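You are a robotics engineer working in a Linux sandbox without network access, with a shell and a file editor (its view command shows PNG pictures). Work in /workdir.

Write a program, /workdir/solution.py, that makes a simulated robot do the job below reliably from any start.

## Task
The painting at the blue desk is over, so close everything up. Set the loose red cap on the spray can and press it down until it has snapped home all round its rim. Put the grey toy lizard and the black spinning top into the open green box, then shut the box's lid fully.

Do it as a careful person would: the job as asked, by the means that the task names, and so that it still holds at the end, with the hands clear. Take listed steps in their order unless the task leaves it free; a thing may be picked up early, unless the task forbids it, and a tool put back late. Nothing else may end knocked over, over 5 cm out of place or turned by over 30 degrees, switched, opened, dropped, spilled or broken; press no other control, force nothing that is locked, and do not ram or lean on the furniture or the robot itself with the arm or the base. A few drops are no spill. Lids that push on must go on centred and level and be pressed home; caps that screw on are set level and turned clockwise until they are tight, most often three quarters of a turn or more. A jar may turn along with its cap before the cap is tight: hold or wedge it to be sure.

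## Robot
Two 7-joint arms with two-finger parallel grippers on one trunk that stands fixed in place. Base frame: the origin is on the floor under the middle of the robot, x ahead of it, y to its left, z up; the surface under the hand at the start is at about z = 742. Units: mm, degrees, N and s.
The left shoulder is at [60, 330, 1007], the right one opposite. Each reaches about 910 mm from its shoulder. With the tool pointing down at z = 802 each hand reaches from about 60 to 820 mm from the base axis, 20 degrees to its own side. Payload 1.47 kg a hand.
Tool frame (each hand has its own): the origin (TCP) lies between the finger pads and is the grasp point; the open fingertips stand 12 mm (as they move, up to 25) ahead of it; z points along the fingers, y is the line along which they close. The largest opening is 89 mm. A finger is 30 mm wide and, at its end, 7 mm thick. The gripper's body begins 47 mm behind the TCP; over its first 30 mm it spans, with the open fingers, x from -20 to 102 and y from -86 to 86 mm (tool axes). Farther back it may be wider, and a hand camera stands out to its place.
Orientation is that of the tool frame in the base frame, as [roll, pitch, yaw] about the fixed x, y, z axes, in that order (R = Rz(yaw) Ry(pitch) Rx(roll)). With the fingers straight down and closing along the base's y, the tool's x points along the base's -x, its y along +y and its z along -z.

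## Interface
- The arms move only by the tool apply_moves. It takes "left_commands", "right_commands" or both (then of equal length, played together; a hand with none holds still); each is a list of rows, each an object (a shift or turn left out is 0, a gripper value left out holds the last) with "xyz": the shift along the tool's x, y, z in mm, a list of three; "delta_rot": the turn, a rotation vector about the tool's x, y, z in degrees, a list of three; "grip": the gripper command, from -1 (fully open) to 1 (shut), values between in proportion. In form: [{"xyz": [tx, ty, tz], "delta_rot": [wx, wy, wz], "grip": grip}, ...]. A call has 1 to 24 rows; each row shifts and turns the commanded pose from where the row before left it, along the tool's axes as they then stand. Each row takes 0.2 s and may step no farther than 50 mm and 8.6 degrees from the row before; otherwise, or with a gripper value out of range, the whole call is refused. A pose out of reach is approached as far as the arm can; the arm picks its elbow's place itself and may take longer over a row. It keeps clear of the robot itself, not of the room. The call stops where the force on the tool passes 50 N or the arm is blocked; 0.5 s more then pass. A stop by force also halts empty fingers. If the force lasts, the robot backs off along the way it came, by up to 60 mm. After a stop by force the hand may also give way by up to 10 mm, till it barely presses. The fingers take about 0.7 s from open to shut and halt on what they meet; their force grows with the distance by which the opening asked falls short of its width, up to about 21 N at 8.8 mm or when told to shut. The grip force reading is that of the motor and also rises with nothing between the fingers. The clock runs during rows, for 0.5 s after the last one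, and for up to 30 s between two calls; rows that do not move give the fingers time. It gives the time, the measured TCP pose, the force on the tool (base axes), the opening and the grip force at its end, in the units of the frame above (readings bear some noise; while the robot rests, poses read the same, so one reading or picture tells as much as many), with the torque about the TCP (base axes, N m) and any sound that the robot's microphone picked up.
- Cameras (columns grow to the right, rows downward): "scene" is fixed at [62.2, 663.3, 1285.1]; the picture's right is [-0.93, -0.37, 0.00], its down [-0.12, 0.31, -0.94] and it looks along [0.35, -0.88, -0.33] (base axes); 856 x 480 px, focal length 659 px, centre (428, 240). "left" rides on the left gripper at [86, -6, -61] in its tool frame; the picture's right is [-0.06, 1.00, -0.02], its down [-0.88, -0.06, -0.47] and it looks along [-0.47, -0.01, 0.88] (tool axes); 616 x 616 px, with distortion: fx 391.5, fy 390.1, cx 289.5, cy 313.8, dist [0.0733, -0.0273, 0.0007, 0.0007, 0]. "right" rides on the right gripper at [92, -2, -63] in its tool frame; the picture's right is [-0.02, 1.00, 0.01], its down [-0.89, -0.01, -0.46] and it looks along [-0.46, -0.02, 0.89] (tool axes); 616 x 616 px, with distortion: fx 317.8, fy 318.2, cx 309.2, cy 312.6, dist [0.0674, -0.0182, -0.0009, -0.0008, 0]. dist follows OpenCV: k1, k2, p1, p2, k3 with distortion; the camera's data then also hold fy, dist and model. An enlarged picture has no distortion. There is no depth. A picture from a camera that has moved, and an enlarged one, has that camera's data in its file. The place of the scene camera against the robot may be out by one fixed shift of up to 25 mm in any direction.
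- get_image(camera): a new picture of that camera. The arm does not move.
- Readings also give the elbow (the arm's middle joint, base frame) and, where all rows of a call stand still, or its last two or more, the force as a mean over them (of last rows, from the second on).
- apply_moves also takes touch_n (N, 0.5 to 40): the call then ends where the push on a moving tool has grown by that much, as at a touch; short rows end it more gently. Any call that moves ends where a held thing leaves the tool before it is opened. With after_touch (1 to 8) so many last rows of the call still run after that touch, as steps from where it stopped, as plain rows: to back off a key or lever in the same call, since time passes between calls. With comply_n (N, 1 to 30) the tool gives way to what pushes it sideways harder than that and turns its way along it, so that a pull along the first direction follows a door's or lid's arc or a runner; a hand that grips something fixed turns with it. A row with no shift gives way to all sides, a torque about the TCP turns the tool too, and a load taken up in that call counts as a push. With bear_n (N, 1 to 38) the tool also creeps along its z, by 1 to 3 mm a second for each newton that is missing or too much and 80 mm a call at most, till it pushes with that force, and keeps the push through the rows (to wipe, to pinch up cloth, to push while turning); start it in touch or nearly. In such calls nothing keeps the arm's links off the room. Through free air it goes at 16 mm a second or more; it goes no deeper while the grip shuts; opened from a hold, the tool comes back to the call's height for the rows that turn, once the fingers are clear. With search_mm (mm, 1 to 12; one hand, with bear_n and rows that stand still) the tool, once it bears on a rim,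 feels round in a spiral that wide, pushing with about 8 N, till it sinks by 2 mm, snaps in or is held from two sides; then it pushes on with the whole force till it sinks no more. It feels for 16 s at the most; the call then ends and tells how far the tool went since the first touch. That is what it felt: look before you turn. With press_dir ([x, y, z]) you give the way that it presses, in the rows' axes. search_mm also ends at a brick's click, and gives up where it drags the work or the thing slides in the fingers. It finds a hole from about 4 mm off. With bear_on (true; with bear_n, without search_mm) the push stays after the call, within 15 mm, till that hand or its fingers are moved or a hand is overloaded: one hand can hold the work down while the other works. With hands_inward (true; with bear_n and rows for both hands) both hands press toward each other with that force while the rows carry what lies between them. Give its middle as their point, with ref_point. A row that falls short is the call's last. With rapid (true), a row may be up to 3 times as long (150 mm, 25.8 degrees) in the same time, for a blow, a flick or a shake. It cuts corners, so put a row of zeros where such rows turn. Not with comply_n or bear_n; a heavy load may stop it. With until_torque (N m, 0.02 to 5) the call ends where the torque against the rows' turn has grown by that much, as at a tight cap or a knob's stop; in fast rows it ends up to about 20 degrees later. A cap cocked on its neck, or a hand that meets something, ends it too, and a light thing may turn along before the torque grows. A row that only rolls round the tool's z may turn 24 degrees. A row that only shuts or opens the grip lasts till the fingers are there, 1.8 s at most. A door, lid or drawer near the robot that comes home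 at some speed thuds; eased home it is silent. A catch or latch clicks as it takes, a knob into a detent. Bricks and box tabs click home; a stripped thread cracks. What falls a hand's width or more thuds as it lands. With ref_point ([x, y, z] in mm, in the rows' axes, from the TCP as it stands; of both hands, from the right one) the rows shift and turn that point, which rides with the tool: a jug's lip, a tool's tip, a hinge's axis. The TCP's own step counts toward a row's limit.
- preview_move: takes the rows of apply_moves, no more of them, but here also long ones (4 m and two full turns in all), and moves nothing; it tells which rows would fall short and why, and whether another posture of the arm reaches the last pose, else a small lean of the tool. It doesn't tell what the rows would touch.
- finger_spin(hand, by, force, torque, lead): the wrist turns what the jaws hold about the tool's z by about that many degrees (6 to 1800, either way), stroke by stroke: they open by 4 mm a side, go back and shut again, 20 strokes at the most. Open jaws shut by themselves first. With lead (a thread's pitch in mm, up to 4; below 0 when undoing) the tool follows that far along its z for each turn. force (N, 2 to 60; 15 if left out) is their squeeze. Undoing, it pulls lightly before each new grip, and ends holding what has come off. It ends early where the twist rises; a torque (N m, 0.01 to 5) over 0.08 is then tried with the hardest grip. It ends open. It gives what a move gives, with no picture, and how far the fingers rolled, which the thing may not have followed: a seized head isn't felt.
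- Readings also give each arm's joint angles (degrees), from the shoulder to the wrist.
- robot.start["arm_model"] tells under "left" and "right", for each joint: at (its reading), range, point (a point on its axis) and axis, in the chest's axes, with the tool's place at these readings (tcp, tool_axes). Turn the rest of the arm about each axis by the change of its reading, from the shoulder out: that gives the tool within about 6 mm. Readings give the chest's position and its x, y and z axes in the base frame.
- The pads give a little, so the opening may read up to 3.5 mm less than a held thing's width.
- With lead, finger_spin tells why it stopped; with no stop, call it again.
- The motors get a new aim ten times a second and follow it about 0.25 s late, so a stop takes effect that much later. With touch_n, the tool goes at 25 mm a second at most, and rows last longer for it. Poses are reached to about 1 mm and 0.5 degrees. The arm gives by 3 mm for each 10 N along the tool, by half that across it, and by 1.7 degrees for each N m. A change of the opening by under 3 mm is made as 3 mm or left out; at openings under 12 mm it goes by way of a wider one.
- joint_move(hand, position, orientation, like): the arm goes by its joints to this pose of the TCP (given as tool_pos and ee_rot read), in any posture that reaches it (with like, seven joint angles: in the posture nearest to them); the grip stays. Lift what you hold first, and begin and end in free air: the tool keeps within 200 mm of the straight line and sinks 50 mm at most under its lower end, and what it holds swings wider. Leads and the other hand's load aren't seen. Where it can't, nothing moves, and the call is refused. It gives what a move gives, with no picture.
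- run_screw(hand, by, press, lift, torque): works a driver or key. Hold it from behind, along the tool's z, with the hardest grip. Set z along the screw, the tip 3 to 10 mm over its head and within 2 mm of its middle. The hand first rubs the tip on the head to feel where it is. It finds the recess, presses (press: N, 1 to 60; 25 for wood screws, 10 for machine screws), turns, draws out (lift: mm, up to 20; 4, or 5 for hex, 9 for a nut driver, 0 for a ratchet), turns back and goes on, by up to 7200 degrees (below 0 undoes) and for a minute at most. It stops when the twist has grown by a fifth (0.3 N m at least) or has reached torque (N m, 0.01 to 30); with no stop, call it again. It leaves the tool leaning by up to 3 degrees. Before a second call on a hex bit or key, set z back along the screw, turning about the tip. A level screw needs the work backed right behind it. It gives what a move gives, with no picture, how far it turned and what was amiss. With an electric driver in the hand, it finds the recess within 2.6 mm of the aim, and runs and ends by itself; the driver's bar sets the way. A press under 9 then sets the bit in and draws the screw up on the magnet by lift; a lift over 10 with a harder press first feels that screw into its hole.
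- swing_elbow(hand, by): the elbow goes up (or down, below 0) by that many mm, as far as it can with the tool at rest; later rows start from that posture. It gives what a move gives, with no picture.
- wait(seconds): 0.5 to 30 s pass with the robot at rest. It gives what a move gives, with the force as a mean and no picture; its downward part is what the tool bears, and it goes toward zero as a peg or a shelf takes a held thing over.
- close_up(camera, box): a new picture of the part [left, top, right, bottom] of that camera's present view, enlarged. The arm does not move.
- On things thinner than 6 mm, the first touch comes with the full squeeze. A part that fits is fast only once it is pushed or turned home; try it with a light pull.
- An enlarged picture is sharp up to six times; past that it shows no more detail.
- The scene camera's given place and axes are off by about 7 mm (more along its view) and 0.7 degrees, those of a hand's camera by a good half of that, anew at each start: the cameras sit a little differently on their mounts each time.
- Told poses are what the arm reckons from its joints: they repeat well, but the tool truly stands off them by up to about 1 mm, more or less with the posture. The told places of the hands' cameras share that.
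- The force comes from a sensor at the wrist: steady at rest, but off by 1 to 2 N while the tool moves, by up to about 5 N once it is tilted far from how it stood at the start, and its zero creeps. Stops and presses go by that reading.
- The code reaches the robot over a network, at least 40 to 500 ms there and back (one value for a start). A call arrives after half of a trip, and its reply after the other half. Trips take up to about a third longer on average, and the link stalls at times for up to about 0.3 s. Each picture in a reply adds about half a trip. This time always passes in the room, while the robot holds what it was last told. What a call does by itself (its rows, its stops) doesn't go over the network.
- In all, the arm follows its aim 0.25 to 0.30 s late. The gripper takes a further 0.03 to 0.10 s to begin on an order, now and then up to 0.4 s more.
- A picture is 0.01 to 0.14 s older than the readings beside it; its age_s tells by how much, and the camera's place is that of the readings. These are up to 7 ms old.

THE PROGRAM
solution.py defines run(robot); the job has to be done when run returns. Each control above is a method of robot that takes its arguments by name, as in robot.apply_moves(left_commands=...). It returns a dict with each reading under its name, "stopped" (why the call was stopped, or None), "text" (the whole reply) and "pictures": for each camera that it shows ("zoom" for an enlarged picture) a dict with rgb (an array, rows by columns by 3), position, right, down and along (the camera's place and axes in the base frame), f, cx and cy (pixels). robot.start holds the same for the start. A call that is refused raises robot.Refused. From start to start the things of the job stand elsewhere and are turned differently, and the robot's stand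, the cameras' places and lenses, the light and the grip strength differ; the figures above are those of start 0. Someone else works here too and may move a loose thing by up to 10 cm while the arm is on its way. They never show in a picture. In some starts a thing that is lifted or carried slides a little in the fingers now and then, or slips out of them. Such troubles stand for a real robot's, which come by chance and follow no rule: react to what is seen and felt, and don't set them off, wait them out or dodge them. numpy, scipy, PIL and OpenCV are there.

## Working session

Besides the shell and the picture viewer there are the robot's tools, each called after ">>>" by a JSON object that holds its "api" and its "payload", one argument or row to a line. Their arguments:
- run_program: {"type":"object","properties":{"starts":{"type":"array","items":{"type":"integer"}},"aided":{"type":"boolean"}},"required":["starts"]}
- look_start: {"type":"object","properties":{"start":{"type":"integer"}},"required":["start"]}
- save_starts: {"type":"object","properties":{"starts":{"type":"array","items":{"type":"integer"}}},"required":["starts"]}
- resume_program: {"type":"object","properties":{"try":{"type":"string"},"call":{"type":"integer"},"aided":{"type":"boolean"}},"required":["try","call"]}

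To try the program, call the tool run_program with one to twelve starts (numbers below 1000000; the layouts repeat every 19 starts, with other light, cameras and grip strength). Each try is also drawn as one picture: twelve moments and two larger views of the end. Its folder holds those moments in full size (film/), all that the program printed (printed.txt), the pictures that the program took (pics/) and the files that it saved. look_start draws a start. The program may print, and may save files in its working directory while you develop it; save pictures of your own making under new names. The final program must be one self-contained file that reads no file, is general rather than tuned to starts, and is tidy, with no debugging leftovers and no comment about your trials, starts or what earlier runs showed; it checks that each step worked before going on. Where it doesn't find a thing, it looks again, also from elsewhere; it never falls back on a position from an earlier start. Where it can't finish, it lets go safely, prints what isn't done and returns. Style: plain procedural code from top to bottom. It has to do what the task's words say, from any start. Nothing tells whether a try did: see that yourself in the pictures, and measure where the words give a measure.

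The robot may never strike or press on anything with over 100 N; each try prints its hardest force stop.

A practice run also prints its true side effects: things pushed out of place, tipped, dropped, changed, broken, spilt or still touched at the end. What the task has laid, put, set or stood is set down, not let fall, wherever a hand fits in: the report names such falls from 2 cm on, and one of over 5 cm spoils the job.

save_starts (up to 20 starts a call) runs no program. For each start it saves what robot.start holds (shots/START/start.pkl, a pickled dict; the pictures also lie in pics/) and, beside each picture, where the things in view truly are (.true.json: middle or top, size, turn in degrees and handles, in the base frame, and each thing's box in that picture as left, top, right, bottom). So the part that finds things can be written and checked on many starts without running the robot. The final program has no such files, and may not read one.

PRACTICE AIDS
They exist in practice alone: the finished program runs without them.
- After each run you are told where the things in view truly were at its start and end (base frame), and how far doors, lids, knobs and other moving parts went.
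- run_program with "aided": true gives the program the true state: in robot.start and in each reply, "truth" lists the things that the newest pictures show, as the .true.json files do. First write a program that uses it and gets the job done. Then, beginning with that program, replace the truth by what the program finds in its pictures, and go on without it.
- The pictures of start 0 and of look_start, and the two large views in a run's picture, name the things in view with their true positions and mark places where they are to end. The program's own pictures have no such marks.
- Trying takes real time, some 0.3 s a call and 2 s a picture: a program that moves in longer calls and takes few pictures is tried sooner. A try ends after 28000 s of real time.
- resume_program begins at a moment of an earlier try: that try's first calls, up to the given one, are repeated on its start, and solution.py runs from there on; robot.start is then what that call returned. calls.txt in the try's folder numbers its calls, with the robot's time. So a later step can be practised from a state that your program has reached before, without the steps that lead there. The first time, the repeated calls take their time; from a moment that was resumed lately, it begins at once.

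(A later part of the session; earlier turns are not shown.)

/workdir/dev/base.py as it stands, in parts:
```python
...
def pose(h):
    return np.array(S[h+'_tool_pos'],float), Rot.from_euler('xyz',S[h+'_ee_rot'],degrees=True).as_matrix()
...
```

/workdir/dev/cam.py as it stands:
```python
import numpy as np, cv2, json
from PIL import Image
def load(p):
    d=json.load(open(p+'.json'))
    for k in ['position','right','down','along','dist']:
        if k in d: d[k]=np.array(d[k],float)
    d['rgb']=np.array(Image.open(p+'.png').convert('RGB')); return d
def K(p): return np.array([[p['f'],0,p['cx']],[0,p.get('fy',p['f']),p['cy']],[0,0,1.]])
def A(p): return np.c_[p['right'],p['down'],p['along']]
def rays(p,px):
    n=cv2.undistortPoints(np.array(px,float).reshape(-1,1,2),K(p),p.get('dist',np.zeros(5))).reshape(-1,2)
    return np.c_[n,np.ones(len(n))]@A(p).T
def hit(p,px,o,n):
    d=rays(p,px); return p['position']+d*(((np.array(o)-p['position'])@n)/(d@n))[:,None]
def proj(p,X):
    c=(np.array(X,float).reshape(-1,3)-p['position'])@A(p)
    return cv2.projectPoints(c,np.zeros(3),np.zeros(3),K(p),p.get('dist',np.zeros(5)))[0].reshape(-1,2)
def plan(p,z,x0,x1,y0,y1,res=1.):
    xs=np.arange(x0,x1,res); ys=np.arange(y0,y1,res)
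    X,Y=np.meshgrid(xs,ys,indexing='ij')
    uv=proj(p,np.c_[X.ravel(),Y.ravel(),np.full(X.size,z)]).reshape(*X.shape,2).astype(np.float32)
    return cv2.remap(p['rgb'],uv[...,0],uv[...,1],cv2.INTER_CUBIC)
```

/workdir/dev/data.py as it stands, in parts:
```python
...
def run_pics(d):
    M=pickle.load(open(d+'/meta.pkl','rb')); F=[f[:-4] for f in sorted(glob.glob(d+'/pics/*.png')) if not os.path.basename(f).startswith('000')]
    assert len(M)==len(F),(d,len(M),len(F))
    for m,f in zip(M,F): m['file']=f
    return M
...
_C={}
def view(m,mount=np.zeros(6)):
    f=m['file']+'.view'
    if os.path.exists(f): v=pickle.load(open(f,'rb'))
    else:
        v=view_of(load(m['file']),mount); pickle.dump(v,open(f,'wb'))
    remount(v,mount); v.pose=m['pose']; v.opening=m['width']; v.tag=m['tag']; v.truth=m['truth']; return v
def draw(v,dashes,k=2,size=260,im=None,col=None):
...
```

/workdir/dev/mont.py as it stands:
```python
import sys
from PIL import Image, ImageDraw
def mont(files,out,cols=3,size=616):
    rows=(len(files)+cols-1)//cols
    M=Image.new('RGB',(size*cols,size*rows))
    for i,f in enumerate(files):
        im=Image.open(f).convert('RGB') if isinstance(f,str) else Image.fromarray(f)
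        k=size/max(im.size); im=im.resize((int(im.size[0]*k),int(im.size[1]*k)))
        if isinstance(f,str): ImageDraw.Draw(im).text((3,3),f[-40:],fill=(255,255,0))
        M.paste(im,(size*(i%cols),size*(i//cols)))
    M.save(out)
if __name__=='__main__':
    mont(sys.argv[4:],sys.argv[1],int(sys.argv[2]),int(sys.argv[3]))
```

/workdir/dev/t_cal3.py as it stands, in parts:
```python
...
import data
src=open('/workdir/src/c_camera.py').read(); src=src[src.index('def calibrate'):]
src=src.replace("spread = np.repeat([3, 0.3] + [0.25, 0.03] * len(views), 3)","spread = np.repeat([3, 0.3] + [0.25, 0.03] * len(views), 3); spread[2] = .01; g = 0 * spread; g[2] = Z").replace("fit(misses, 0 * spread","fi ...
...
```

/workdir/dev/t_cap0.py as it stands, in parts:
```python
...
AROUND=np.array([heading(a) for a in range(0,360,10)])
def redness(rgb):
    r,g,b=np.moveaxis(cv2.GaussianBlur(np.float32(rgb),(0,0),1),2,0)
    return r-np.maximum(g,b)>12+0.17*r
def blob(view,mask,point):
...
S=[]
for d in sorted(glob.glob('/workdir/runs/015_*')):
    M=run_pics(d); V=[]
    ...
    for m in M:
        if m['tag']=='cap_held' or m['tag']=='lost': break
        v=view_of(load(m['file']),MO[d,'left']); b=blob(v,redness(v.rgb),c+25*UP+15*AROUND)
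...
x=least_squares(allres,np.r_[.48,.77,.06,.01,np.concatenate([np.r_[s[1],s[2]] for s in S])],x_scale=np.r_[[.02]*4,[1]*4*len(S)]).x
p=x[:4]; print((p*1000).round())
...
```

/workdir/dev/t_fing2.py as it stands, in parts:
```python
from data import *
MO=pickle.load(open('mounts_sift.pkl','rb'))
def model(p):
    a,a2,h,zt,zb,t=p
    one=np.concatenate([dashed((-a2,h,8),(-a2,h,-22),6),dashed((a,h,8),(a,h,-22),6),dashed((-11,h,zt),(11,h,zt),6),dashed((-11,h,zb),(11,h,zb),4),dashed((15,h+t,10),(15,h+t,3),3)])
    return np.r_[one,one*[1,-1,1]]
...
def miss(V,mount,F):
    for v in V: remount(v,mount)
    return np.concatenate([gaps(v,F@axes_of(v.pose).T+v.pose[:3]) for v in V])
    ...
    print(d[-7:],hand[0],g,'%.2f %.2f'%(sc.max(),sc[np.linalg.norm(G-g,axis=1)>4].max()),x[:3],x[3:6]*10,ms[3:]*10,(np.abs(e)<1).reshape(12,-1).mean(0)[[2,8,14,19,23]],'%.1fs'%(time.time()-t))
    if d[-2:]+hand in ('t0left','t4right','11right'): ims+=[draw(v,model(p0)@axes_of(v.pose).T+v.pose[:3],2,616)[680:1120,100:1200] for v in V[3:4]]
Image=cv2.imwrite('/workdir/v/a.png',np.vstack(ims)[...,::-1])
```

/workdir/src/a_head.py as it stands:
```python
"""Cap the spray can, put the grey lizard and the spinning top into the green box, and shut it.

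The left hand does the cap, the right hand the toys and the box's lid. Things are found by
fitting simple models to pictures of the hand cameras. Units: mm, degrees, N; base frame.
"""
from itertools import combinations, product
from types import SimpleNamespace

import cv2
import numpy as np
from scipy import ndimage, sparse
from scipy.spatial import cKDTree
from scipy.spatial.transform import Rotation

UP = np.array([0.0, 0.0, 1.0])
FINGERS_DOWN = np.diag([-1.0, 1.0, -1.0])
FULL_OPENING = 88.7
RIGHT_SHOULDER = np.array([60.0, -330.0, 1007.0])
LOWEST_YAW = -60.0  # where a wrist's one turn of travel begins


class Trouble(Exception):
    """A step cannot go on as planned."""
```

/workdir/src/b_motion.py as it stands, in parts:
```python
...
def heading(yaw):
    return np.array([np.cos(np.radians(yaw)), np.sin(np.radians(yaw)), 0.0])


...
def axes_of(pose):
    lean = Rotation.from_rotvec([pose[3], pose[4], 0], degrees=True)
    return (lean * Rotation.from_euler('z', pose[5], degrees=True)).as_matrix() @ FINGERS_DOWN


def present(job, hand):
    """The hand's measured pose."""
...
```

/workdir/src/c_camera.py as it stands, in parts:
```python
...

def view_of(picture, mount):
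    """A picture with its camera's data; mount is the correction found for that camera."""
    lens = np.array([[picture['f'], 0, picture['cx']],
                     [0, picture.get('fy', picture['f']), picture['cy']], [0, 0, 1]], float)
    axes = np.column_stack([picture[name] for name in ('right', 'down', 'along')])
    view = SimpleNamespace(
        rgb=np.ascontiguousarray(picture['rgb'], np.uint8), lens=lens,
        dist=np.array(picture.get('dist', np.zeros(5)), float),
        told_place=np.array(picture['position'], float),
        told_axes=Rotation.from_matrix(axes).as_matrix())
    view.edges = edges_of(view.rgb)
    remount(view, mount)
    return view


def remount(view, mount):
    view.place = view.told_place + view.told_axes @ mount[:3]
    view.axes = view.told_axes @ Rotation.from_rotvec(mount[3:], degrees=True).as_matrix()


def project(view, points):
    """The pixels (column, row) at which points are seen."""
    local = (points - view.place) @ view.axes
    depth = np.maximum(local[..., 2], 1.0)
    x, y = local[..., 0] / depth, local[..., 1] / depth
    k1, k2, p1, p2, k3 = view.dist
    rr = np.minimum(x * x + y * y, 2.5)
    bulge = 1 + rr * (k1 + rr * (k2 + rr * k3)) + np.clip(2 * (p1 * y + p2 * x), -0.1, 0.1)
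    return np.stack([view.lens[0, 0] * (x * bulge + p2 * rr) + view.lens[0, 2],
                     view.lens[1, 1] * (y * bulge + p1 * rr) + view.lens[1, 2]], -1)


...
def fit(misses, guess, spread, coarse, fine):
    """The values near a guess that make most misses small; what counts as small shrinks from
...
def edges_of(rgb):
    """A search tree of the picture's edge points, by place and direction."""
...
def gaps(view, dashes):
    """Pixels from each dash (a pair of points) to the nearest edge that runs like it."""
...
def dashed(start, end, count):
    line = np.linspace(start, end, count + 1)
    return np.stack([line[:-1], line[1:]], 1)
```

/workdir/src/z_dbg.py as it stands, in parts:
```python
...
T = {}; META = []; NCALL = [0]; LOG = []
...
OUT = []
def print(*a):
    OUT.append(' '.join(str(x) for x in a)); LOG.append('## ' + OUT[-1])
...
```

View /workdir/v/a.png

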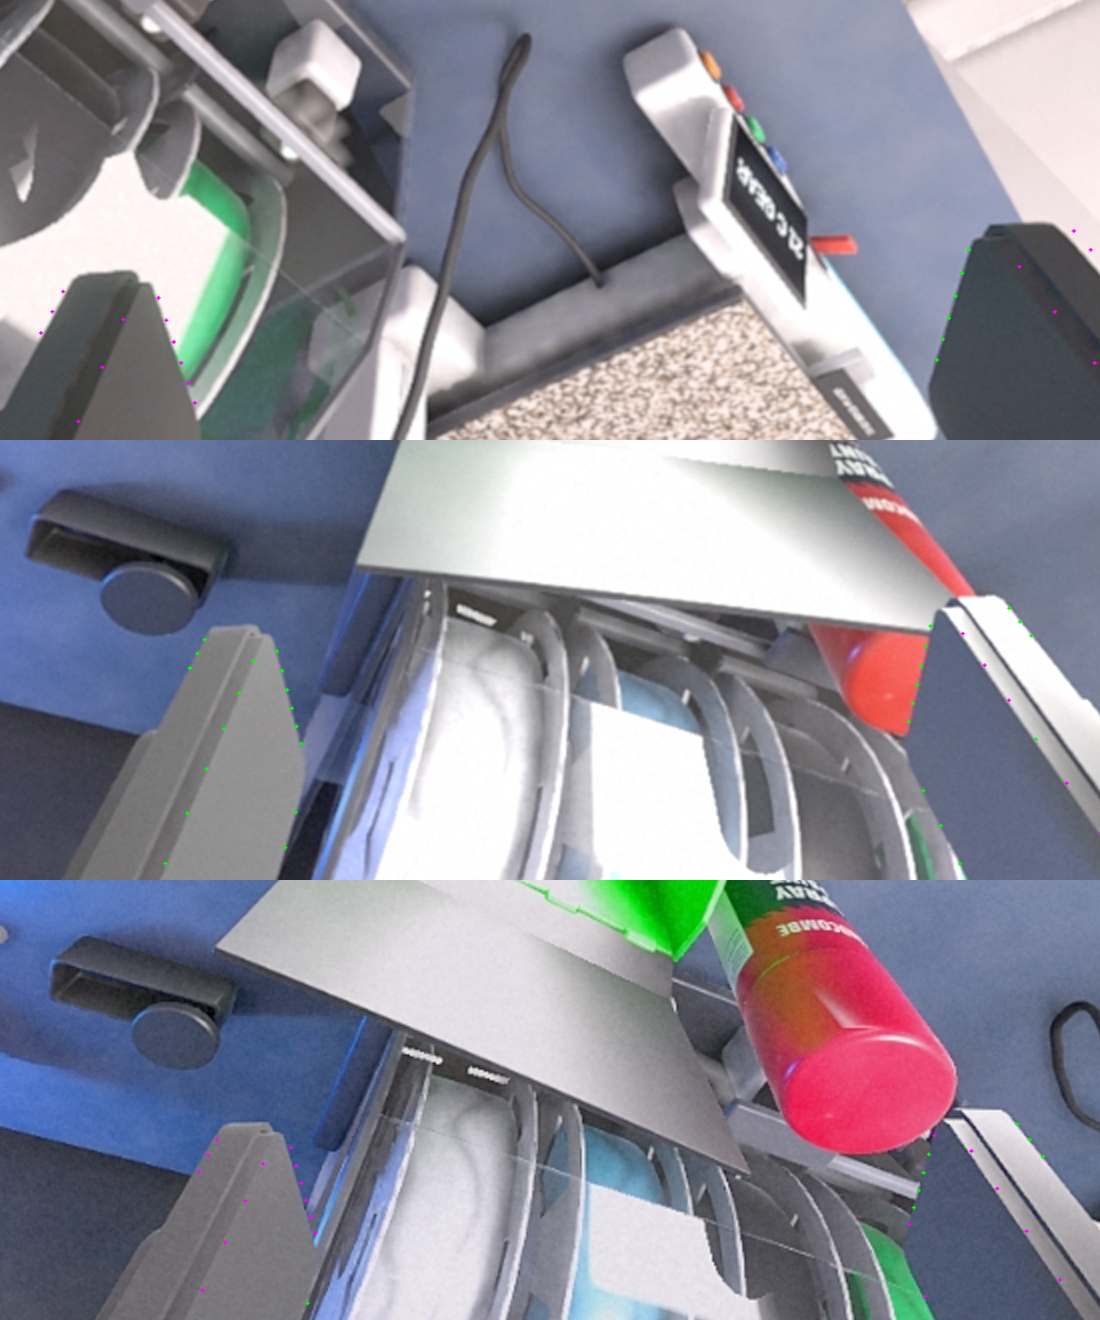

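```bash
cd /workdir/dev; export OMP_NUM_THREADS=1; python - <<'E'
s=open('data.py').read()
s=s.replace("v.pose=m['pose'];","v.pose=true_pose(m,v);")
s+='''
def true_pose(m,v):
    st=m['file'].split('_start')[1].split('/')[0]; h=m['hand']
    if int(m['file'].split('runs/')[1][:3])>15: return m['pose']
    if (st,h) not in _C:
        S=pickle.load(open(f'/workdir/shots/{st}/start.pkl','rb')); p=S['pictures'][h]
        R=Rotation.from_euler('xyz',S[h+'_ee_rot'],degrees=True).as_matrix(); A=np.c_[p['right'],p['down'],p['along']]
        _C[st,h]=(np.subtract(S[h+'_tool_pos'],p['position'])@A,A.T@R)
    t,R=_C[st,h]
    return present(SimpleNamespace(read={h+'_tool_pos':v.told_place+v.told_axes@t,h+'_ee_rot':Rotation.from_matrix(v.told_axes@R).as_euler('xyz',degrees=True)}),h)
'''
open('data.py','w').write(s)
s=open('t_fing2.py').read()
s=s[:s.index("    if d[-2:]")]+"    OUT[d,hand]=x[:6]\npickle.dump(OUT,open('mounts.pkl','wb'))\n"
s=s.replace("ims=[]","OUT={}")
open('t_fing2.py','w').write(s)
E
python t_fing2.py; sed -i '/^ims=\[\]/,$d' t_cap0.py; python t_cap0.py
```

```text
_start0 l [ 1. -2. 12.] 0.40 0.36 [ 0.5 -2.3 11.9] [0.8 0.8 1.5] [-0.7  2.   0.8] [0.5 0.9 1.  0.  1. ] 2.0s
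_start0 r [0. 2. 0.] 0.91 0.52 [ 0.2  2.  -0.1] [ 0.3 -0.7  2.6] [-0.1 -2.1  4.4] [1.  1.  0.9 1.  0.9] 2.0s
_start1 l [2.  2.  4.5] 0.71 0.57 [2.3 2.3 4.1] [-0.8 -0.4  2.1] [-2.3  0.7  1.2] [0.8 0.9 0.9 1.  1. ] 2.0s
_start1 r [-4.  0.  6.] 0.60 0.50 [-3.6 -0.2  6.3] [0.  0.2 0.5] [ 3.1 -3.7  2.5] [0.9 0.9 1.  0.5 0.9] 1.9s
start10 l [-4.  8. -6.] 0.86 0.56 [-4.1  8.1 -5.5] [-0.8  0.7  2. ] [-2.4 -1.   1.6] [0.9 0.9 0.8 1.  0.9] 2.1s
start10 r [-2. -2.  0.] 0.82 0.61 [-1.7 -1.7  0.4] [-0.1 -0.2 -0.2] [ 2.4 -1.3  1.7] [1. 1. 1. 1. 1.] 2.1s
start11 l [-4.  -1.   1.5] 0.70 0.47 [-4.  -0.9  2. ] [0.5 0.1 1.1] [1.2 0.5 0.4] [0.8 0.9 0.9 0.4 1. ] 1.9s
start11 r [-2.  6.  3.] 0.60 0.45 [-2.   5.7  3.1] [-0.6  0.3  4. ] [-2.6  1.5  2.3] [1.  0.9 1.  0.  0.8] 1.7s
start14 l [ 3. -2.  3.] 0.79 0.52 [ 2.8 -1.6  3.4] [-1.1  2.4  2.2] [-0.5  3.3  1.6] [0.9 0.9 0.9 1.  1. ] 2.0s
start14 r [ 5.  -1.  -1.5] 0.77 0.50 [ 5.1 -1.1 -2.2] [ 1.6 -2.4 -3.1] [-2.1 -0.4 -3.4] [1.  1.  0.9 1.  0.9] 2.0s
_start4 l [ 1.  2. -3.] 0.73 0.47 [ 0.6  1.7 -3.7] [1.9 1.4 1.1] [2.6 3.7 1.7] [0.8 1.  0.9 1.  1. ] 1.9s
_start4 r [-5. -2. 12.] 0.57 0.44 [-4.7 -2.1 11.9] [-0.   0.3  0.7] [ 3.2 -1.1 -1.5] [0.9 1.  1.  0.  1. ] 1.9s
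_start5 l [-5.   6.  -4.5] 0.86 0.53 [-4.8  5.7 -4.4] [ 0.6 -1.9  0.2] [-1.5 -1.3 -1.6] [1.  1.  0.9 1.  1. ] 1.9s
_start5 r [-4.   2.   7.5] 0.66 0.56 [-3.3  1.9  7.1] [-0.5 -1.1  0.7] [-0.8 -3.6  3.1] [0.8 1.  1.  0.5 0.9] 1.8s
_start6 l [-2.  3.  0.] 0.78 0.57 [-2.2  3.2  0.7] [-0.5  1.4  0.8] [-2.7  0.9 -1.8] [0.9 0.9 0.9 1.  0.9] 1.9s
_start6 r [-3.  1. -3.] 0.72 0.56 [-3.2  1.2 -2.3] [-0.3 -1.  -0.1] [-1.9 -5.6 -0. ] [1.  0.9 0.8 1.  0.9] 2.0s
{'name': 'lid', 'centre': [453.0, 137.0, 766.0], 'size': [64.0, 64.0, 50.0], 'yaw': -96.0, 'tilt': 0, 'foot_top_z': [742.0, 791.0]}
[509. 807.  93.  27.]
_start0 9 [-0.4  0.4 -1.  -2.1] 0.46 [-0.1  0.7 -1.2 -2.1] 0.47 [ 3.5  0.7 -4.2 -0. ] 0.75 [ 2.   0.4 -0.2 -0.1] 0.89
_start1 9 [ 0.2 -0.6 -1.6 -0.8] 0.24 [ 0.3 -0.4 -1.4 -1. ] 0.34 [ 3.   0.8 -4.3 -0. ] 0.65 [  4.2  -4.3 -15.5   1.7] 1.19
start10 9 [ 2.3 -1.5 12.  -4.8] 0.56 [ 2.1  0.1  6.1 -4. ] 0.83 [ 4.2  2.  -6.  -0. ] 0.67 [ -2.3   2.5 -12.1  -2.5] 0.74
start11 9 [-0.2 -0.1  2.5 -1.1] 0.43 [ 0.7  0.2 -0.6 -1.1] 0.61 [ 4.2 -0.2 -3.1 -0. ] 0.57 [-0.1  3.2  3.2 -0.6] 0.91
start14 9 [-1.6 -1.1  4.5 -0.7] 0.45 [ 0.9  0.5 -1.  -0.4] 0.58 [ 3.2  1.5 -2.8 -0. ] 0.55 [ 0.5 -4.1  7.8 -0.5] 0.90
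_start4 9 [ 0.7  0.1  5.5 -2.5] 0.61 [ 1.  -0.5 -0.7 -1.4] 0.67 [ 2.8 -0.3 -4.2 -0. ] 0.47 [ 1.3 -0.7  8.1 -3.4] 1.05
_start5 9 [ 0.1 -0.1 -1.  -1.5] 0.40 [ 0.2 -0.3 -0.5 -1.7] 0.40 [ 3.6 -0.2 -3.7 -0. ] 0.46 [ -2.2   4.3 -17.4   0.4] 1.42
_start6 9 [-0.3 -0.5 -0.5 -2.3] 0.50 [-0.3 -0.2 -0.5 -2.2] 0.55 [ 3.   0.4 -4.1 -0. ] 0.49 [ -0.5   1.8 -14.3  -0.1] 0.69
```

```bash
cd /workdir/dev; export OMP_NUM_THREADS=1; cat > t_joint.py <<'E'
exec(open('t_cap0.py').read().split('S=[]')[0]); capmodel=model
exec(open('t_fing2.py').read().split('OUT={}')[0].replace('mounts_sift','mounts'))
MS=pickle.load(open('mounts_sift.pkl','rb'))
F=model(p0)
def hull_dashes(v,X):
    h=cv2.convexHull(np.float32(project(v,X)),returnPoints=False)[:,0]
    return np.c_[h,np.roll(h,1)]
S=[]
for d in sorted(glob.glob('/workdir/runs/015_*')):
    M=run_pics(d); V=[]
    T=M[5]['truth']; c=np.array(T['lid']['centre'],float); c[2]=T['lid']['foot_top_z'][0]; D=T['spray can']['size'][2]/2.7
    for m in M:
        if m['tag']=='cap_held' or m['tag']=='lost': break
        v=view(m,MO[d,'left']); v.b=blob(v,redness(v.rgb),c+25*UP+15*AROUND); v.lens0=v.lens.copy()
        if v.b is not None: V.append(v)
    def res(x,edges):
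        for v in V: v.lens=v.lens0*[[1+x[10],1,1],[1,1+x[10],1],[1,1,1]]; remount(v,x[:6])
        X=capmodel(x[6:9],x[9],x[11:15])
        if edges: e=[gaps(v,X[v.h]) for v in V]
        else: e=[((project(v,X)@AROUND[:,:2].T).max(0)-v.b[0])[v.b[1]] for v in V]
        return np.r_[miss(V[:6],x[:6],F),np.concatenate(e)]
    for fs in (1e-5,.03):
        x=fit(lambda x:res(x,0),np.r_[MO[d,'left'],c,D,0,.49,.78,.09,.01],[3,3,3,.3,.3,.3,5,5,5,3,fs,1e-4,1e-4,1e-4,1e-4],4,1)
        X=capmodel(x[6:9],x[9],x[11:15])
        for v in V: v.h=hull_dashes(v,X)
        y=fit(lambda x:res(x,1),x,[3,3,3,.3,.3,.3,5,5,5,3,fs,.02,.02,.02,.02],3,.7)
        print(d[-7:],y[:3],y[3:6]*10,MS[d,'left'][3:]*10,'|',x[6:10]-np.r_[c,D],y[6:10]-np.r_[c,D],(y[10:]*1000).round())
E
python t_joint.py
```

```text
_start0 [ 0.3 -2.4 11.9] [0.2 1.6 0.1] [-0.7  2.   0.8] | [ 0.3  0.6 -0.6 -0.2] [-0.3  0.5 -0.5 -1.5] [ -0. 496. 792.  76.  10.]
_start0 [ 0.3 -2.5 12.7] [-0.3  1.8  0.3] [-0.7  2.   0.8] | [ 0.4  0.7 -0.8  0.1] [-0.1  0.5 -0.3 -0.9] [ -8. 493. 783.  81.  10.]
_start1 [1.8 2.4 4.1] [-1.   1.4 -0.2] [-2.3  0.7  1.2] | [ 1.1  0.1 -1.2  0.2] [ 0.4 -0.1  0.1 -1. ] [  0. 493. 786. 106.  10.]
_start1 [1.9 2.4 4. ] [-0.8  1.   0.2] [-2.3  0.7  1.2] | [ 1.   0.1 -1.2  0. ] [ 0.3 -0.1  0.  -1.2] [  2. 494. 788. 100.  10.]
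start10 [-4.4  9.1 -5.9] [4.7 2.5 2.2] [-2.4 -1.   1.6] | [ 0.6  0.9 -0.6 -0.4] [ 0.6  0.5 -0.9 -1. ] [ -0. 494. 788.  75.  10.]
start10 [-4.3  9.1 -5.9] [4.8 2.3 2.4] [-2.4 -1.   1.6] | [ 0.5  0.8 -0.5 -0.5] [ 0.6  0.5 -1.  -0.9] [  1. 494. 787.  74.  10.]
start11 [-4.4 -0.5  1.8] [ 2.6  1.  -0.9] [1.2 0.5 0.4] | [ 0.9  0.1 -0.1  0.1] [ 0.4 -0.   0.6 -0.4] [ -0. 493. 770.  82.  10.]
start11 [-4.4 -0.5  2. ] [ 2.6  1.  -0.9] [1.2 0.5 0.4] | [ 0.9  0.1 -0.1  0.2] [ 0.4 -0.1  0.7 -0.2] [ -2. 492. 767.  81.  10.]
start14 [ 2.8 -1.2  3.2] [1.3 2.5 2.4] [-0.5  3.3  1.6] | [ 1.3  0.3 -1.   0.3] [ 0.2 -0.3  0.1 -1.1] [ -0. 491. 776.  75.  10.]
start14 [ 2.8 -1.2  3.4] [0.9 2.4 2.5] [-0.5  3.3  1.6] | [ 1.3  0.4 -1.1  0.4] [ 0.3 -0.2  0.1 -1. ] [ -3. 491. 775.  74.  10.]
_start4 [-0.   2.2 -3.9] [4.6 4.2 0.6] [2.6 3.7 1.7] | [ 0.7 -0.4 -0.6 -0.1] [ 0.  -0.1  0.4 -0.9] [ -0. 495. 771.  78.  10.]
_start4 [-0.2  2.2 -3.7] [4.2 4.5 0.1] [2.6 3.7 1.7] | [ 0.9 -0.4 -0.6 -0. ] [ 0.1 -0.1  0.3 -1. ] [ -2. 496. 773.  78.  10.]
_start5 [-4.8  5.6 -4.3] [ 0.1 -1.9  0.6] [-1.5 -1.3 -1.6] | [ 0.9 -0.3 -0.5 -0.2] [ 0.1 -0.5 -0.  -1.4] [ -0. 491. 782.  60.  10.]
_start5 [-4.8  5.6 -4.2] [-0.  -1.8  0.7] [-1.5 -1.3 -1.6] | [ 0.9 -0.3 -0.5 -0.2] [ 0.2 -0.5 -0.  -1.3] [ -1. 491. 782.  66.  10.]
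_start6 [-2.6  3.   0.8] [-1.4  2.7 -0.4] [-2.7  0.9 -1.8] | [ 0.4  0.1 -0.3 -0.5] [-0.2 -0.2  0.5 -1.2] [ -0. 491. 772.  71.  10.]
_start6 [-2.6  3.   0.9] [-1.6  2.5 -0.3] [-2.7  0.9 -1.8] | [ 0.3  0.1 -0.3 -0.5] [-0.1 -0.1  0.2 -1.2] [ -1. 492. 778.  75.  10.]
```

```bash
cd /workdir; python - <<'E'
s=open('src/c_camera.py').read()
i=s.index('def view_of('); j=s.index('def project(')
s=s[:i]+'''def view_of(picture, pose, mount):
    """A picture, taken with the hand at pose, with its camera's data and its edges."""
    lens = np.array([[picture['f'], 0, picture['cx']],
                     [0, picture.get('fy', picture['f']), picture['cy']], [0, 0, 1]], float)
    rgb = np.ascontiguousarray(picture['rgb'], np.uint8)
    view = SimpleNamespace(
        rgb=rgb, edges=edges_of(rgb), pose=pose, lens=lens,
        dist=np.array(picture.get('dist', np.zeros(5)), float),
        told_place=np.array(picture['position'], float),
        told_axes=np.column_stack([picture[name] for name in ('right', 'down', 'along')]))
    return remount(view, mount)


def remount(view, mount):
    """Correct a camera's told data by a shift in its own axes and a turn about the TCP."""
    turn = cv2.Rodrigues(view.told_axes @ np.radians(mount[3:]))[0]
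    tcp = view.pose[:3]
    view.place = tcp + turn @ (view.told_place + view.told_axes @ mount[:3] - tcp)
    view.axes = turn @ view.told_axes
    return view


'''+s[j:]
s+='''

def likeness(view, dashes, blur):
    """The share of an outline's dashes that lie on edges, give or take blur pixels."""
    return np.exp(-(gaps(view, dashes) / blur) ** 2).mean(-1)


def lattice(low, high, step):
    """Points that fill the block between two corners."""
    lines = [np.arange(a, b + 1e-6, step) for a, b in zip(low, high)]
    return np.stack(np.meshgrid(*lines, indexing='ij'), -1).reshape(-1, len(low))


def find_mount(views):
    """Where a camera truly sits, from where it sees the pads of its wide open fingers."""
    y = FULL_OPENING / 2
    pad = np.r_[dashed((-15, y, 8), (-15, y, -22), 6), dashed((14.3, y, 8), (14.3, y, -22), 6),
                dashed((-11, y, 12), (11, y, 12), 6), dashed((-11, y, -25.2), (11, y, -25.2), 4),
                dashed((15, y + 7.2, 10), (15, y + 7.2, 3), 3)]
    pads = [(v, v.pose[:3] + np.r_[pad, pad * [1, -1, 1]] @ axes_of(v.pose).T) for v in views]

    def misses(mount):
        return np.array([gaps(remount(view, mount), dashes) for view, dashes in pads])

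    shifts = lattice([-14, -14, -18], [14, 14, 18], 1) * [1, 1, 1.5]
    score = sum(likeness(view, dashes - (shifts @ view.told_axes.T)[:, None, None], 3)
                for view, dashes in pads[::2])
    mounts = [fit(misses, np.r_[shift, 0, 0, 0], [3, 3, 3, 0.2, 0.2, 0.2], 3, 0.7)
              for shift in shifts[np.argsort(-score)[:8]]]
    mount = max(mounts, key=lambda m: np.mean(np.abs(misses(m)) < 1))
    if np.mean(np.abs(misses(mount)) < 1) < 0.3:
        raise Trouble('a hand camera does not show its fingers')
    return mount
'''
open('src/c_camera.py','w').write(s)
s=open('dev/data.py').read()
s=s.replace("v=view_of(load(m['file']),mount)","v=view_of(load(m['file']),m['pose'],mount)").replace("remount(v,mount); v.pose=true_pose(m,v);","v.pose=true_pose(m,v); remount(v,mount);")
open('dev/data.py','w').write(s)
E
cd dev; export OMP_NUM_THREADS=1; cat > t_mount.py <<'E'
from data import *
OUT={}
for d in sorted(glob.glob('/workdir/runs/01[345]_*')):
  for hand in ('left','right'):
    V=[view(m) for m in run_pics(d) if m['hand']==hand and m['width']>88][:6]
    t=time.time(); OUT[d,hand]=m=find_mount(V); print(d[-10:],hand[0],m[:3],m[3:]*10,'%.1f'%(time.time()-t),end=' | ')
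  print()
pickle.dump(OUT,open('mounts.pkl','wb'))
E
python t_mount.py
cat > t_prof.py <<'E'
exec(open('t_cap0.py').read().split('S=[]')[0]); capmodel=model
S=[]
for d in sorted(glob.glob('/workdir/runs/015_*')):
    M=run_pics(d); V=[]
    T=M[5]['truth']; c=np.array(T['lid']['centre'],float); c[2]=T['lid']['foot_top_z'][0]; D=T['spray can']['size'][2]/2.7
    for m in M:
        if m['tag']=='cap_held' or m['tag']=='lost': break
        v=view(m,MO[d,'left']); v.b=blob(v,redness(v.rgb),c+25*UP+15*AROUND)
        if v.b is not None: V.append(v)
    S.append((d,c,D,V,M))
def res(x,s,p,n=99):
    X=capmodel(x[3:6],x[6],p)
    return np.concatenate([((project(remount(v,np.r_[MO[s[0],'left'][:3],x[:3]]),X)@AROUND[:,:2].T).max(0)-v.b[0])[v.b[1]] for v in s[3][:n]])
x=fit(lambda x:np.concatenate([res(x[4+7*i:11+7*i],s,x[:4]) for i,s in enumerate(S)]),np.r_[.49,.78,.08,.01,np.concatenate([np.r_[0,0,0,s[1],s[2]] for s in S])],[.02]*4+[.3,.3,.3,.03,.03,.03,.01]*8,4,1)
p=x[:4]; print((p*1000).round())
R=np.arange(.05,.56,.005); Z=np.r_[np.arange(-.05,.2,.01),np.arange(1.5,2.8,.01)]; acc=np.zeros((2,len(Z),len(R))); MJ={}
for s in S:
    o=[fit(lambda x:res(x,s,p,n),np.r_[MO[s[0],'left'][3:],s[1],s[2]],[.3,.3,.3,9,9,9,5],4,1) for n in (6,7,8,9)]
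    print(s[0][-7:],*[a[3:]-np.r_[s[1],s[2]] for a in o],o[0][:3]*10,o[3][:3]*10)
    mo=MJ[s[0],'left']=np.r_[MO[s[0],'left'][:3],o[3][:3]]; D=s[2]
    for m in s[4]:
        if m['hand']=='left' and m['tag'] in ('survey','cap_high','can_high'):
            v=view(m,mo); c=np.r_[m['truth']['spray can']['centre'][:2],s[1][2]]
            a=np.degrees(np.arctan2(*(v.place-c)[1::-1]))
            for k in (0,1):
                A=np.array([[heading(a+180*k+b+e) for e in (-1,1)] for b in range(-80,81,20)])
                acc[k]+=likeness(v,c+D*(R[None,:,None,None,None]*A+Z[:,None,None,None,None]*UP),1)/64
pickle.dump(MJ,open('mounts_joint.pkl','wb'))
for k in (0,1):
    pk=np.argwhere((acc[k]==ndimage.maximum_filter(acc[k],5))&(acc[k]>.27))
    print([(round(float(R[j]),3),round(float(Z[i]),2),int(acc[k,i,j]*100)) for i,j in pk])
cv2.imwrite('/workdir/v/a.png',cv2.resize(np.uint8(np.hstack(acc[:,::-1])/acc.max()*255),None,fx=4,fy=4))
E
python t_prof.py
```

```text
013_start0 l [ 0.8 -2.2 11.9] [ 2.8 -3.6  0.9] 3.2 | 013_start0 r [-0.1  2.  -0.1] [-0.2 -2.   3.3] 3.3 | 
013_start1 l [2.1 2.5 4. ] [-1.   0.1  1.6] 2.2 | 013_start1 r [-3.6 -0.2  6.3] [-0.2 -1.   1.2] 3.2 | 
14_start14 l [ 3.1 -1.4  3.3] [0.9 1.  3.1] 3.4 | 14_start14 r [ 4.9 -1.4 -2.1] [-2.4 -2.5 -2.5] 3.3 | 
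14_start16 l [-2.   2.4  2. ] [ 1.7 -1.6  0.9] 3.2 | 14_start16 r [-4.3  3.1  8.9] [-4.5 -4.3  2.3] 3.2 | 
014_start2 l [-1.2  3.2 -1.1] [ 2.  -3.4 -5. ] 3.8 | 014_start2 r [ 1.8  5.8 -2.8] [-0.3 -2.7  1.2] 3.5 | 
014_start3 l [-0.6  4.8  1.8] [ 0.5 -0.1 -2. ] 3.6 | 014_start3 r [ 2.8 -1.4 -1.9] [ 1.7 -4.3 -3.9] 3.8 | 
015_start0 l [ 0.4 -2.4 12. ] [ 1.   3.3 -0.2] 3.3 | 015_start0 r [-0.1  2.  -0.1] [ 0.2 -2.4  3.8] 3.7 | 
015_start1 l [2.1 2.5 4. ] [-0.9  0.2  1.6] 3.5 | 015_start1 r [-3.6 -0.2  6.3] [-0.1 -0.6  1. ] 3.5 | 
15_start10 l [-4.2  8.2 -5.6] [3.1 3.7 0.8] 3.5 | 15_start10 r [-1.7 -1.7  0.4] [-0.2 -0.6 -0.1] 3.7 | 
15_start11 l [-4.1 -1.   2.1] [1.  0.1 1.2] 3.3 | 15_start11 r [-2.3  5.8  3. ] [-2.3  0.   4.2] 3.4 | 
15_start14 l [ 3.1 -1.4  3.3] [0.4 2.9 1.9] 3.5 | 15_start14 r [ 4.9 -1.4 -2.1] [-1.4 -2.9 -2.7] 3.6 | 
015_start4 l [ 0.7  1.4 -3.6] [2.  3.7 0.1] 3.8 | 015_start4 r [-4.7 -2.1 11.9] [-1.7  1.6 -0.3] 3.3 | 
015_start5 l [-5.2  5.6 -4.3] [-1.3 -2.2  0.3] 3.4 | 015_start5 r [-3.5  1.9  7.1] [-2.1 -3.3  1.9] 3.6 | 
015_start6 l [-2.1  3.2  0.7] [-2.3  4.  -0.8] 3.3 | 015_start6 r [-3.3  1.2 -2.4] [-2.7 -3.5  1. ] 3.6 | 
[497. 765.  88.  10.]
_start0 [-0.7  0.1  4.1 -0.9] [-0.7  0.1  5.5 -1.3] [ 0.   0.4  0.2 -0.3] [ 0.   0.5  0.1 -0.3] [-1.   1.6  0.2] [ 1.   1.7 -0.1]
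_start1 [ 0.3 -0.2  1.5  0. ] [ 0.6 -0.2  0.7  0.1] [ 0.9 -0.1 -0.6  0.3] [ 1.  -0.  -0.7  0.2] [-1.3  0.6  0.2] [-0.5  2.2 -2.2]
start10 [ 0.6  0.6  3.4 -1.6] [ 0.6  0.4  3.2 -1.2] [ 0.2  0.6  1.  -0.9] [ 0.3  0.6  0.3 -0.6] [4.3 2.1 2.5] [5.8 2.6 1.7]
start11 [ 0.2 -0.5  1.2  0.6] [ 0.4 -0.3  1.9  0.3] [ 0.6 -0.2  0.3  0.5] [ 0.7 -0.2  0.1  0.4] [2.  0.  0.5] [ 3.4  1.4 -2.6]
start14 [-0.3  0.2  1.   0.8] [ 0.5  0.1 -0.6  0.8] [0.6 0.1 0.  0.4] [ 0.8  0.1 -0.3  0.4] [1.1 3.6 0.6] [1.9 2.  3.1]
_start4 [ 0.5  0.3  4.1 -1. ] [ 0.3  0.1  3.4 -0.9] [ 0.3 -0.1  1.1 -0.5] [ 0.4 -0.1  0.3 -0.4] [ 3.1  4.7 -0.3] [ 5.   5.7 -1.8]
_start5 [-0.4  0.2  3.6 -0.9] [-0.3 -0.4  5.2 -1.3] [ 0.3 -0.2  1.  -0.5] [ 0.6 -0.1  0.2 -0.4] [-0.5 -0.3 -1.4] [ 0.9 -1.7  1.1]
_start6 [-0.3 -0.9  4.3 -1.1] [-0.2 -1.   4.8 -1.3] [-0.2 -0.4  1.6 -0.9] [-0.  -0.1  0.8 -0.8] [-2.7  2.7 -2.2] [-0.9  2.9 -1.4]
[(0.49, 0.06, 36), (0.495, 0.09, 36), (0.48, 0.19, 38), (0.495, 1.71, 28), (0.49, 1.82, 29), (0.45, 1.83, 27), (0.49, 1.98, 44), (0.48, 2.22, 43), (0.38, 2.36, 38), (0.19, 2.39, 35), (0.245, 2.47, 46), (0.125, 2.51, 38), (0.195, 2.51, 47), (0.24, 2.65, 30), (0.13, 2.66, 33)]
[(0.51, 2.01, 27), (0.495, 2.1, 29), (0.465, 2.23, 36), (0.385, 2.35, 39), (0.24, 2.52, 36), (0.185, 2.56, 40), (0.12, 2.66, 42)]
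```

View /workdir/v/a.png

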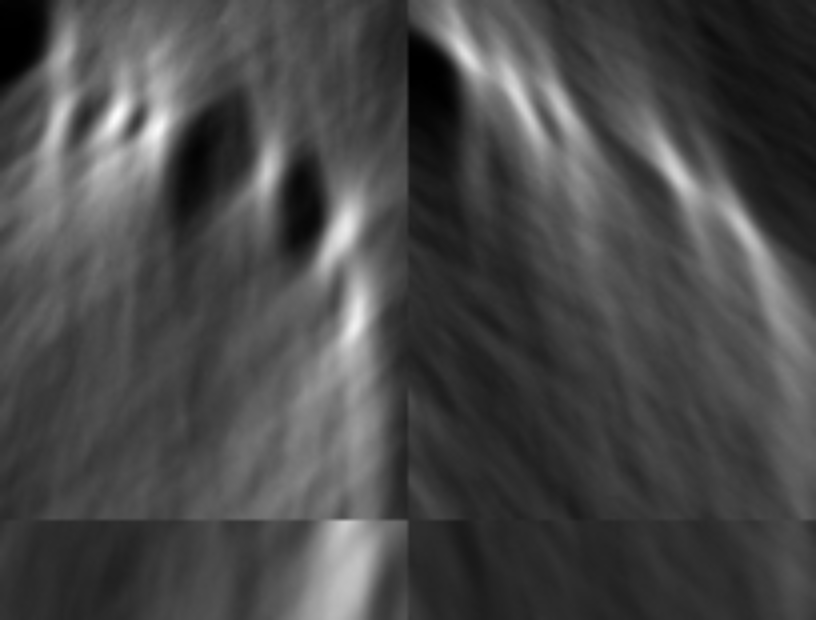

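```bash
cd /workdir; cat > src/c_shapes.py <<'E'


# ---------------------------------------------------------------- shapes and colours

AROUND = np.array([heading(angle) for angle in range(0, 360, 10)])


def seen_in(view, image, points):
    """What an image of the view holds at these points; zero beyond its borders."""
    pixels = np.moveaxis(project(view, points)[..., ::-1], -1, 0)
    return ndimage.map_coordinates(np.float32(image), pixels, order=0)


def coloured(view, channel):
    """Where red or green clearly outweighs the other two colours."""
    rgb = cv2.GaussianBlur(np.float32(view.rgb), (0, 0), 1)
    return 0.83 * rgb[..., channel] - 12 > np.delete(rgb, channel, 2).max(2)


def blob_reach(view, channel, corners):
    """How far the coloured blob amid these corners reaches each way; NaN where that is not seen."""
    blobs = ndimage.label(coloured(view, channel))[0]
    hits = np.int32(seen_in(view, blobs, (corners + corners.mean(0)) / 2))
    if np.mean(hits > 0) < 0.3:
        return np.full(len(AROUND), np.nan)
    pixels = np.argwhere(blobs == np.bincount(hits[hits > 0]).argmax())[:, ::-1]
    reach = pixels @ AROUND[:, :2].T
    outermost = pixels[reach.argmax(0)]
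    within = np.all((outermost > 1) & (outermost < np.array(blobs.shape[::-1]) - 2), axis=1)
    return np.where(within, reach.max(0) + 0.3, np.nan)


def fit_blobs(views, channel, shape, guess, spread, mount=None):
    """Fit a convex coloured thing to its silhouettes; give its values and the share that agrees.
    Given the camera's mount, the turn of that is put right along with it."""
    count = len(guess)

    def misses(values):
        if mount is not None:
            mount[3:] = values[count:]
            for view in views:
                remount(view, mount)
        corners = shape(values[:count])
        drawn = [(project(view, corners) @ AROUND[:, :2].T).max(0) for view in views]
        return (drawn - reach)[np.isfinite(reach)]

    reach = np.array([blob_reach(view, channel, shape(guess)) for view in views])
    if np.isfinite(reach).sum() < 18:
        return guess, 0.0
    if mount is not None:
        guess, spread = np.r_[guess, mount[3:]], np.r_[spread, 0.3, 0.3, 0.2]
    values = fit(misses, guess, spread, 25, 1)
    return values[:count], np.mean(np.abs(misses(values)) < 2.5)


def ring(centre, radius, angles=range(0, 360, 20), axes=np.eye(3)):
    """Dashes along a circle round the last of the axes."""
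    turns = np.radians(np.add.outer(angles, [-1, 1]))[..., None]
    return centre + radius * (np.cos(turns) * axes[:, 0] + np.sin(turns) * axes[:, 1])


def bearing(way):
    return np.degrees(np.arctan2(way[1], way[0]))


def tilted(lean):
    """Upright axes, leant over by a level rotation vector."""
    return cv2.Rodrigues(np.radians(np.r_[lean, 0.0]))[0]
E
sed -i 's/^LOWEST_YAW/RED, GREEN, BLUE = range(3)\nLOWEST_YAW/' src/a_head.py
cd dev; export OMP_NUM_THREADS=1; cat > t_box0.py <<'E'
from data import *
MO=pickle.load(open('mounts.pkl','rb')); MS=pickle.load(open('mounts_sift.pkl','rb')); MJ=pickle.load(open('mounts_joint.pkl','rb'))
def shape(x):
    uf,ub,w,zf,zt,ut,uf2,ub2=x[5:]
    P=np.array([(u,s*w,z) for u,z in [(uf,0),(uf2,zf),(ut,zt),(ub2,zt),(ub,0)] for s in (-1,1)])
    return x[:3]+x[4]*P@np.array([heading(x[3]),heading(x[3]+90),UP])
ims=[];A=[]
for d in sorted(glob.glob('/workdir/runs/015_*')):
    mo=MO[d,'right'].copy(); V=[view(m,mo) for m in run_pics(d) if m['hand']=='right' and m['tag'] in ('survey','inside','lid_open','box_side')]
    T=V[5].truth; b=T['green parts box inside']; g=np.r_[b['top'][:2],T['green parts box']['foot_top_z'][0],b['yaw']+90,T['green parts box']['size'][0]/158]
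    x,q=fit_blobs(V,GREEN,shape,np.r_[g,-52,52,79,70,119,27,-52,52],[.01,.01,.01,.5,.001]+[5]*8,mo); MJ[d,'right']=mo; A.append(x[5:])
    print(d[-7:],T['green parts box']['size'],x[5:],round(q,2),mo[3:]*10,MS[d,'right'][3:]*10)
    if d[-2:] in ('t4','14'):
        for v in V[:6]:
            im=v.rgb.copy(); mk=coloured(v,GREEN); im[mk]=im[mk]//2+np.uint8([120,0,120])
            for a in project(v,shape(x)): cv2.circle(im,tuple(int(t) for t in a),3,(255,255,0),-1)
            ims.append(im)
print(np.median(A,0)); pickle.dump(MJ,open('mounts_joint.pkl','wb'))
mont(ims,'/workdir/v/a.png',4,400)
E
python t_box0.py
```

```text
_start0 [158.0, 109.0, 119.0] [-56.7  47.   76.8  62.3 115.4  29.5 -54.   52.7] 0.63 [ 2.6 -4.5  4.4] [-0.1 -2.1  4.4]
_start1 [155.0, 107.0, 116.0] [-57.4  52.5  78.2  68.1 117.6  24.7 -56.8  51. ] 0.86 [ 3.1  0.5 -1.3] [ 3.1 -3.7  2.5]
start10 [165.0, 115.0, 124.0] [-53.8  51.8  77.9  65.6 119.   31.6 -55.   53. ] 0.78 [ 3.8  1.4 -4.5] [ 2.4 -1.3  1.7]
start11 [165.0, 115.0, 124.0] [-58.2  43.9  76.8  63.8 115.8  34.  -54.7  53.7] 0.54 [ 2.4 -6.   4.9] [-2.6  1.5  2.3]
start14 [157.0, 108.0, 118.0] [-56.7  49.7  77.8  66.4 117.2  29.4 -55.9  51.7] 0.77 [ 1.2 -2.4 -2.6] [-2.1 -0.4 -3.4]
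_start4 [161.0, 112.0, 122.0] [-57.4  58.1  78.8  62.2 121.7  27.2 -54.1  50.7] 0.44 [ 2.7 -6.8 -0.1] [ 3.2 -1.1 -1.5]
_start5 [162.0, 112.0, 122.0] [-55.4  55.3  77.7  63.  114.4  30.4 -55.3  53.3] 0.59 [ 4.  -8.7  4.4] [-0.8 -3.6  3.1]
_start6 [162.0, 112.0, 122.0] [-55.   51.7  76.8  65.5 116.   28.1 -54.4  50.6] 0.56 [ -1.8 -10.7   6.4] [-1.9 -5.6 -0. ]
[-56.7  51.8  77.8  64.7 116.6  29.4 -54.9  52.2]
```

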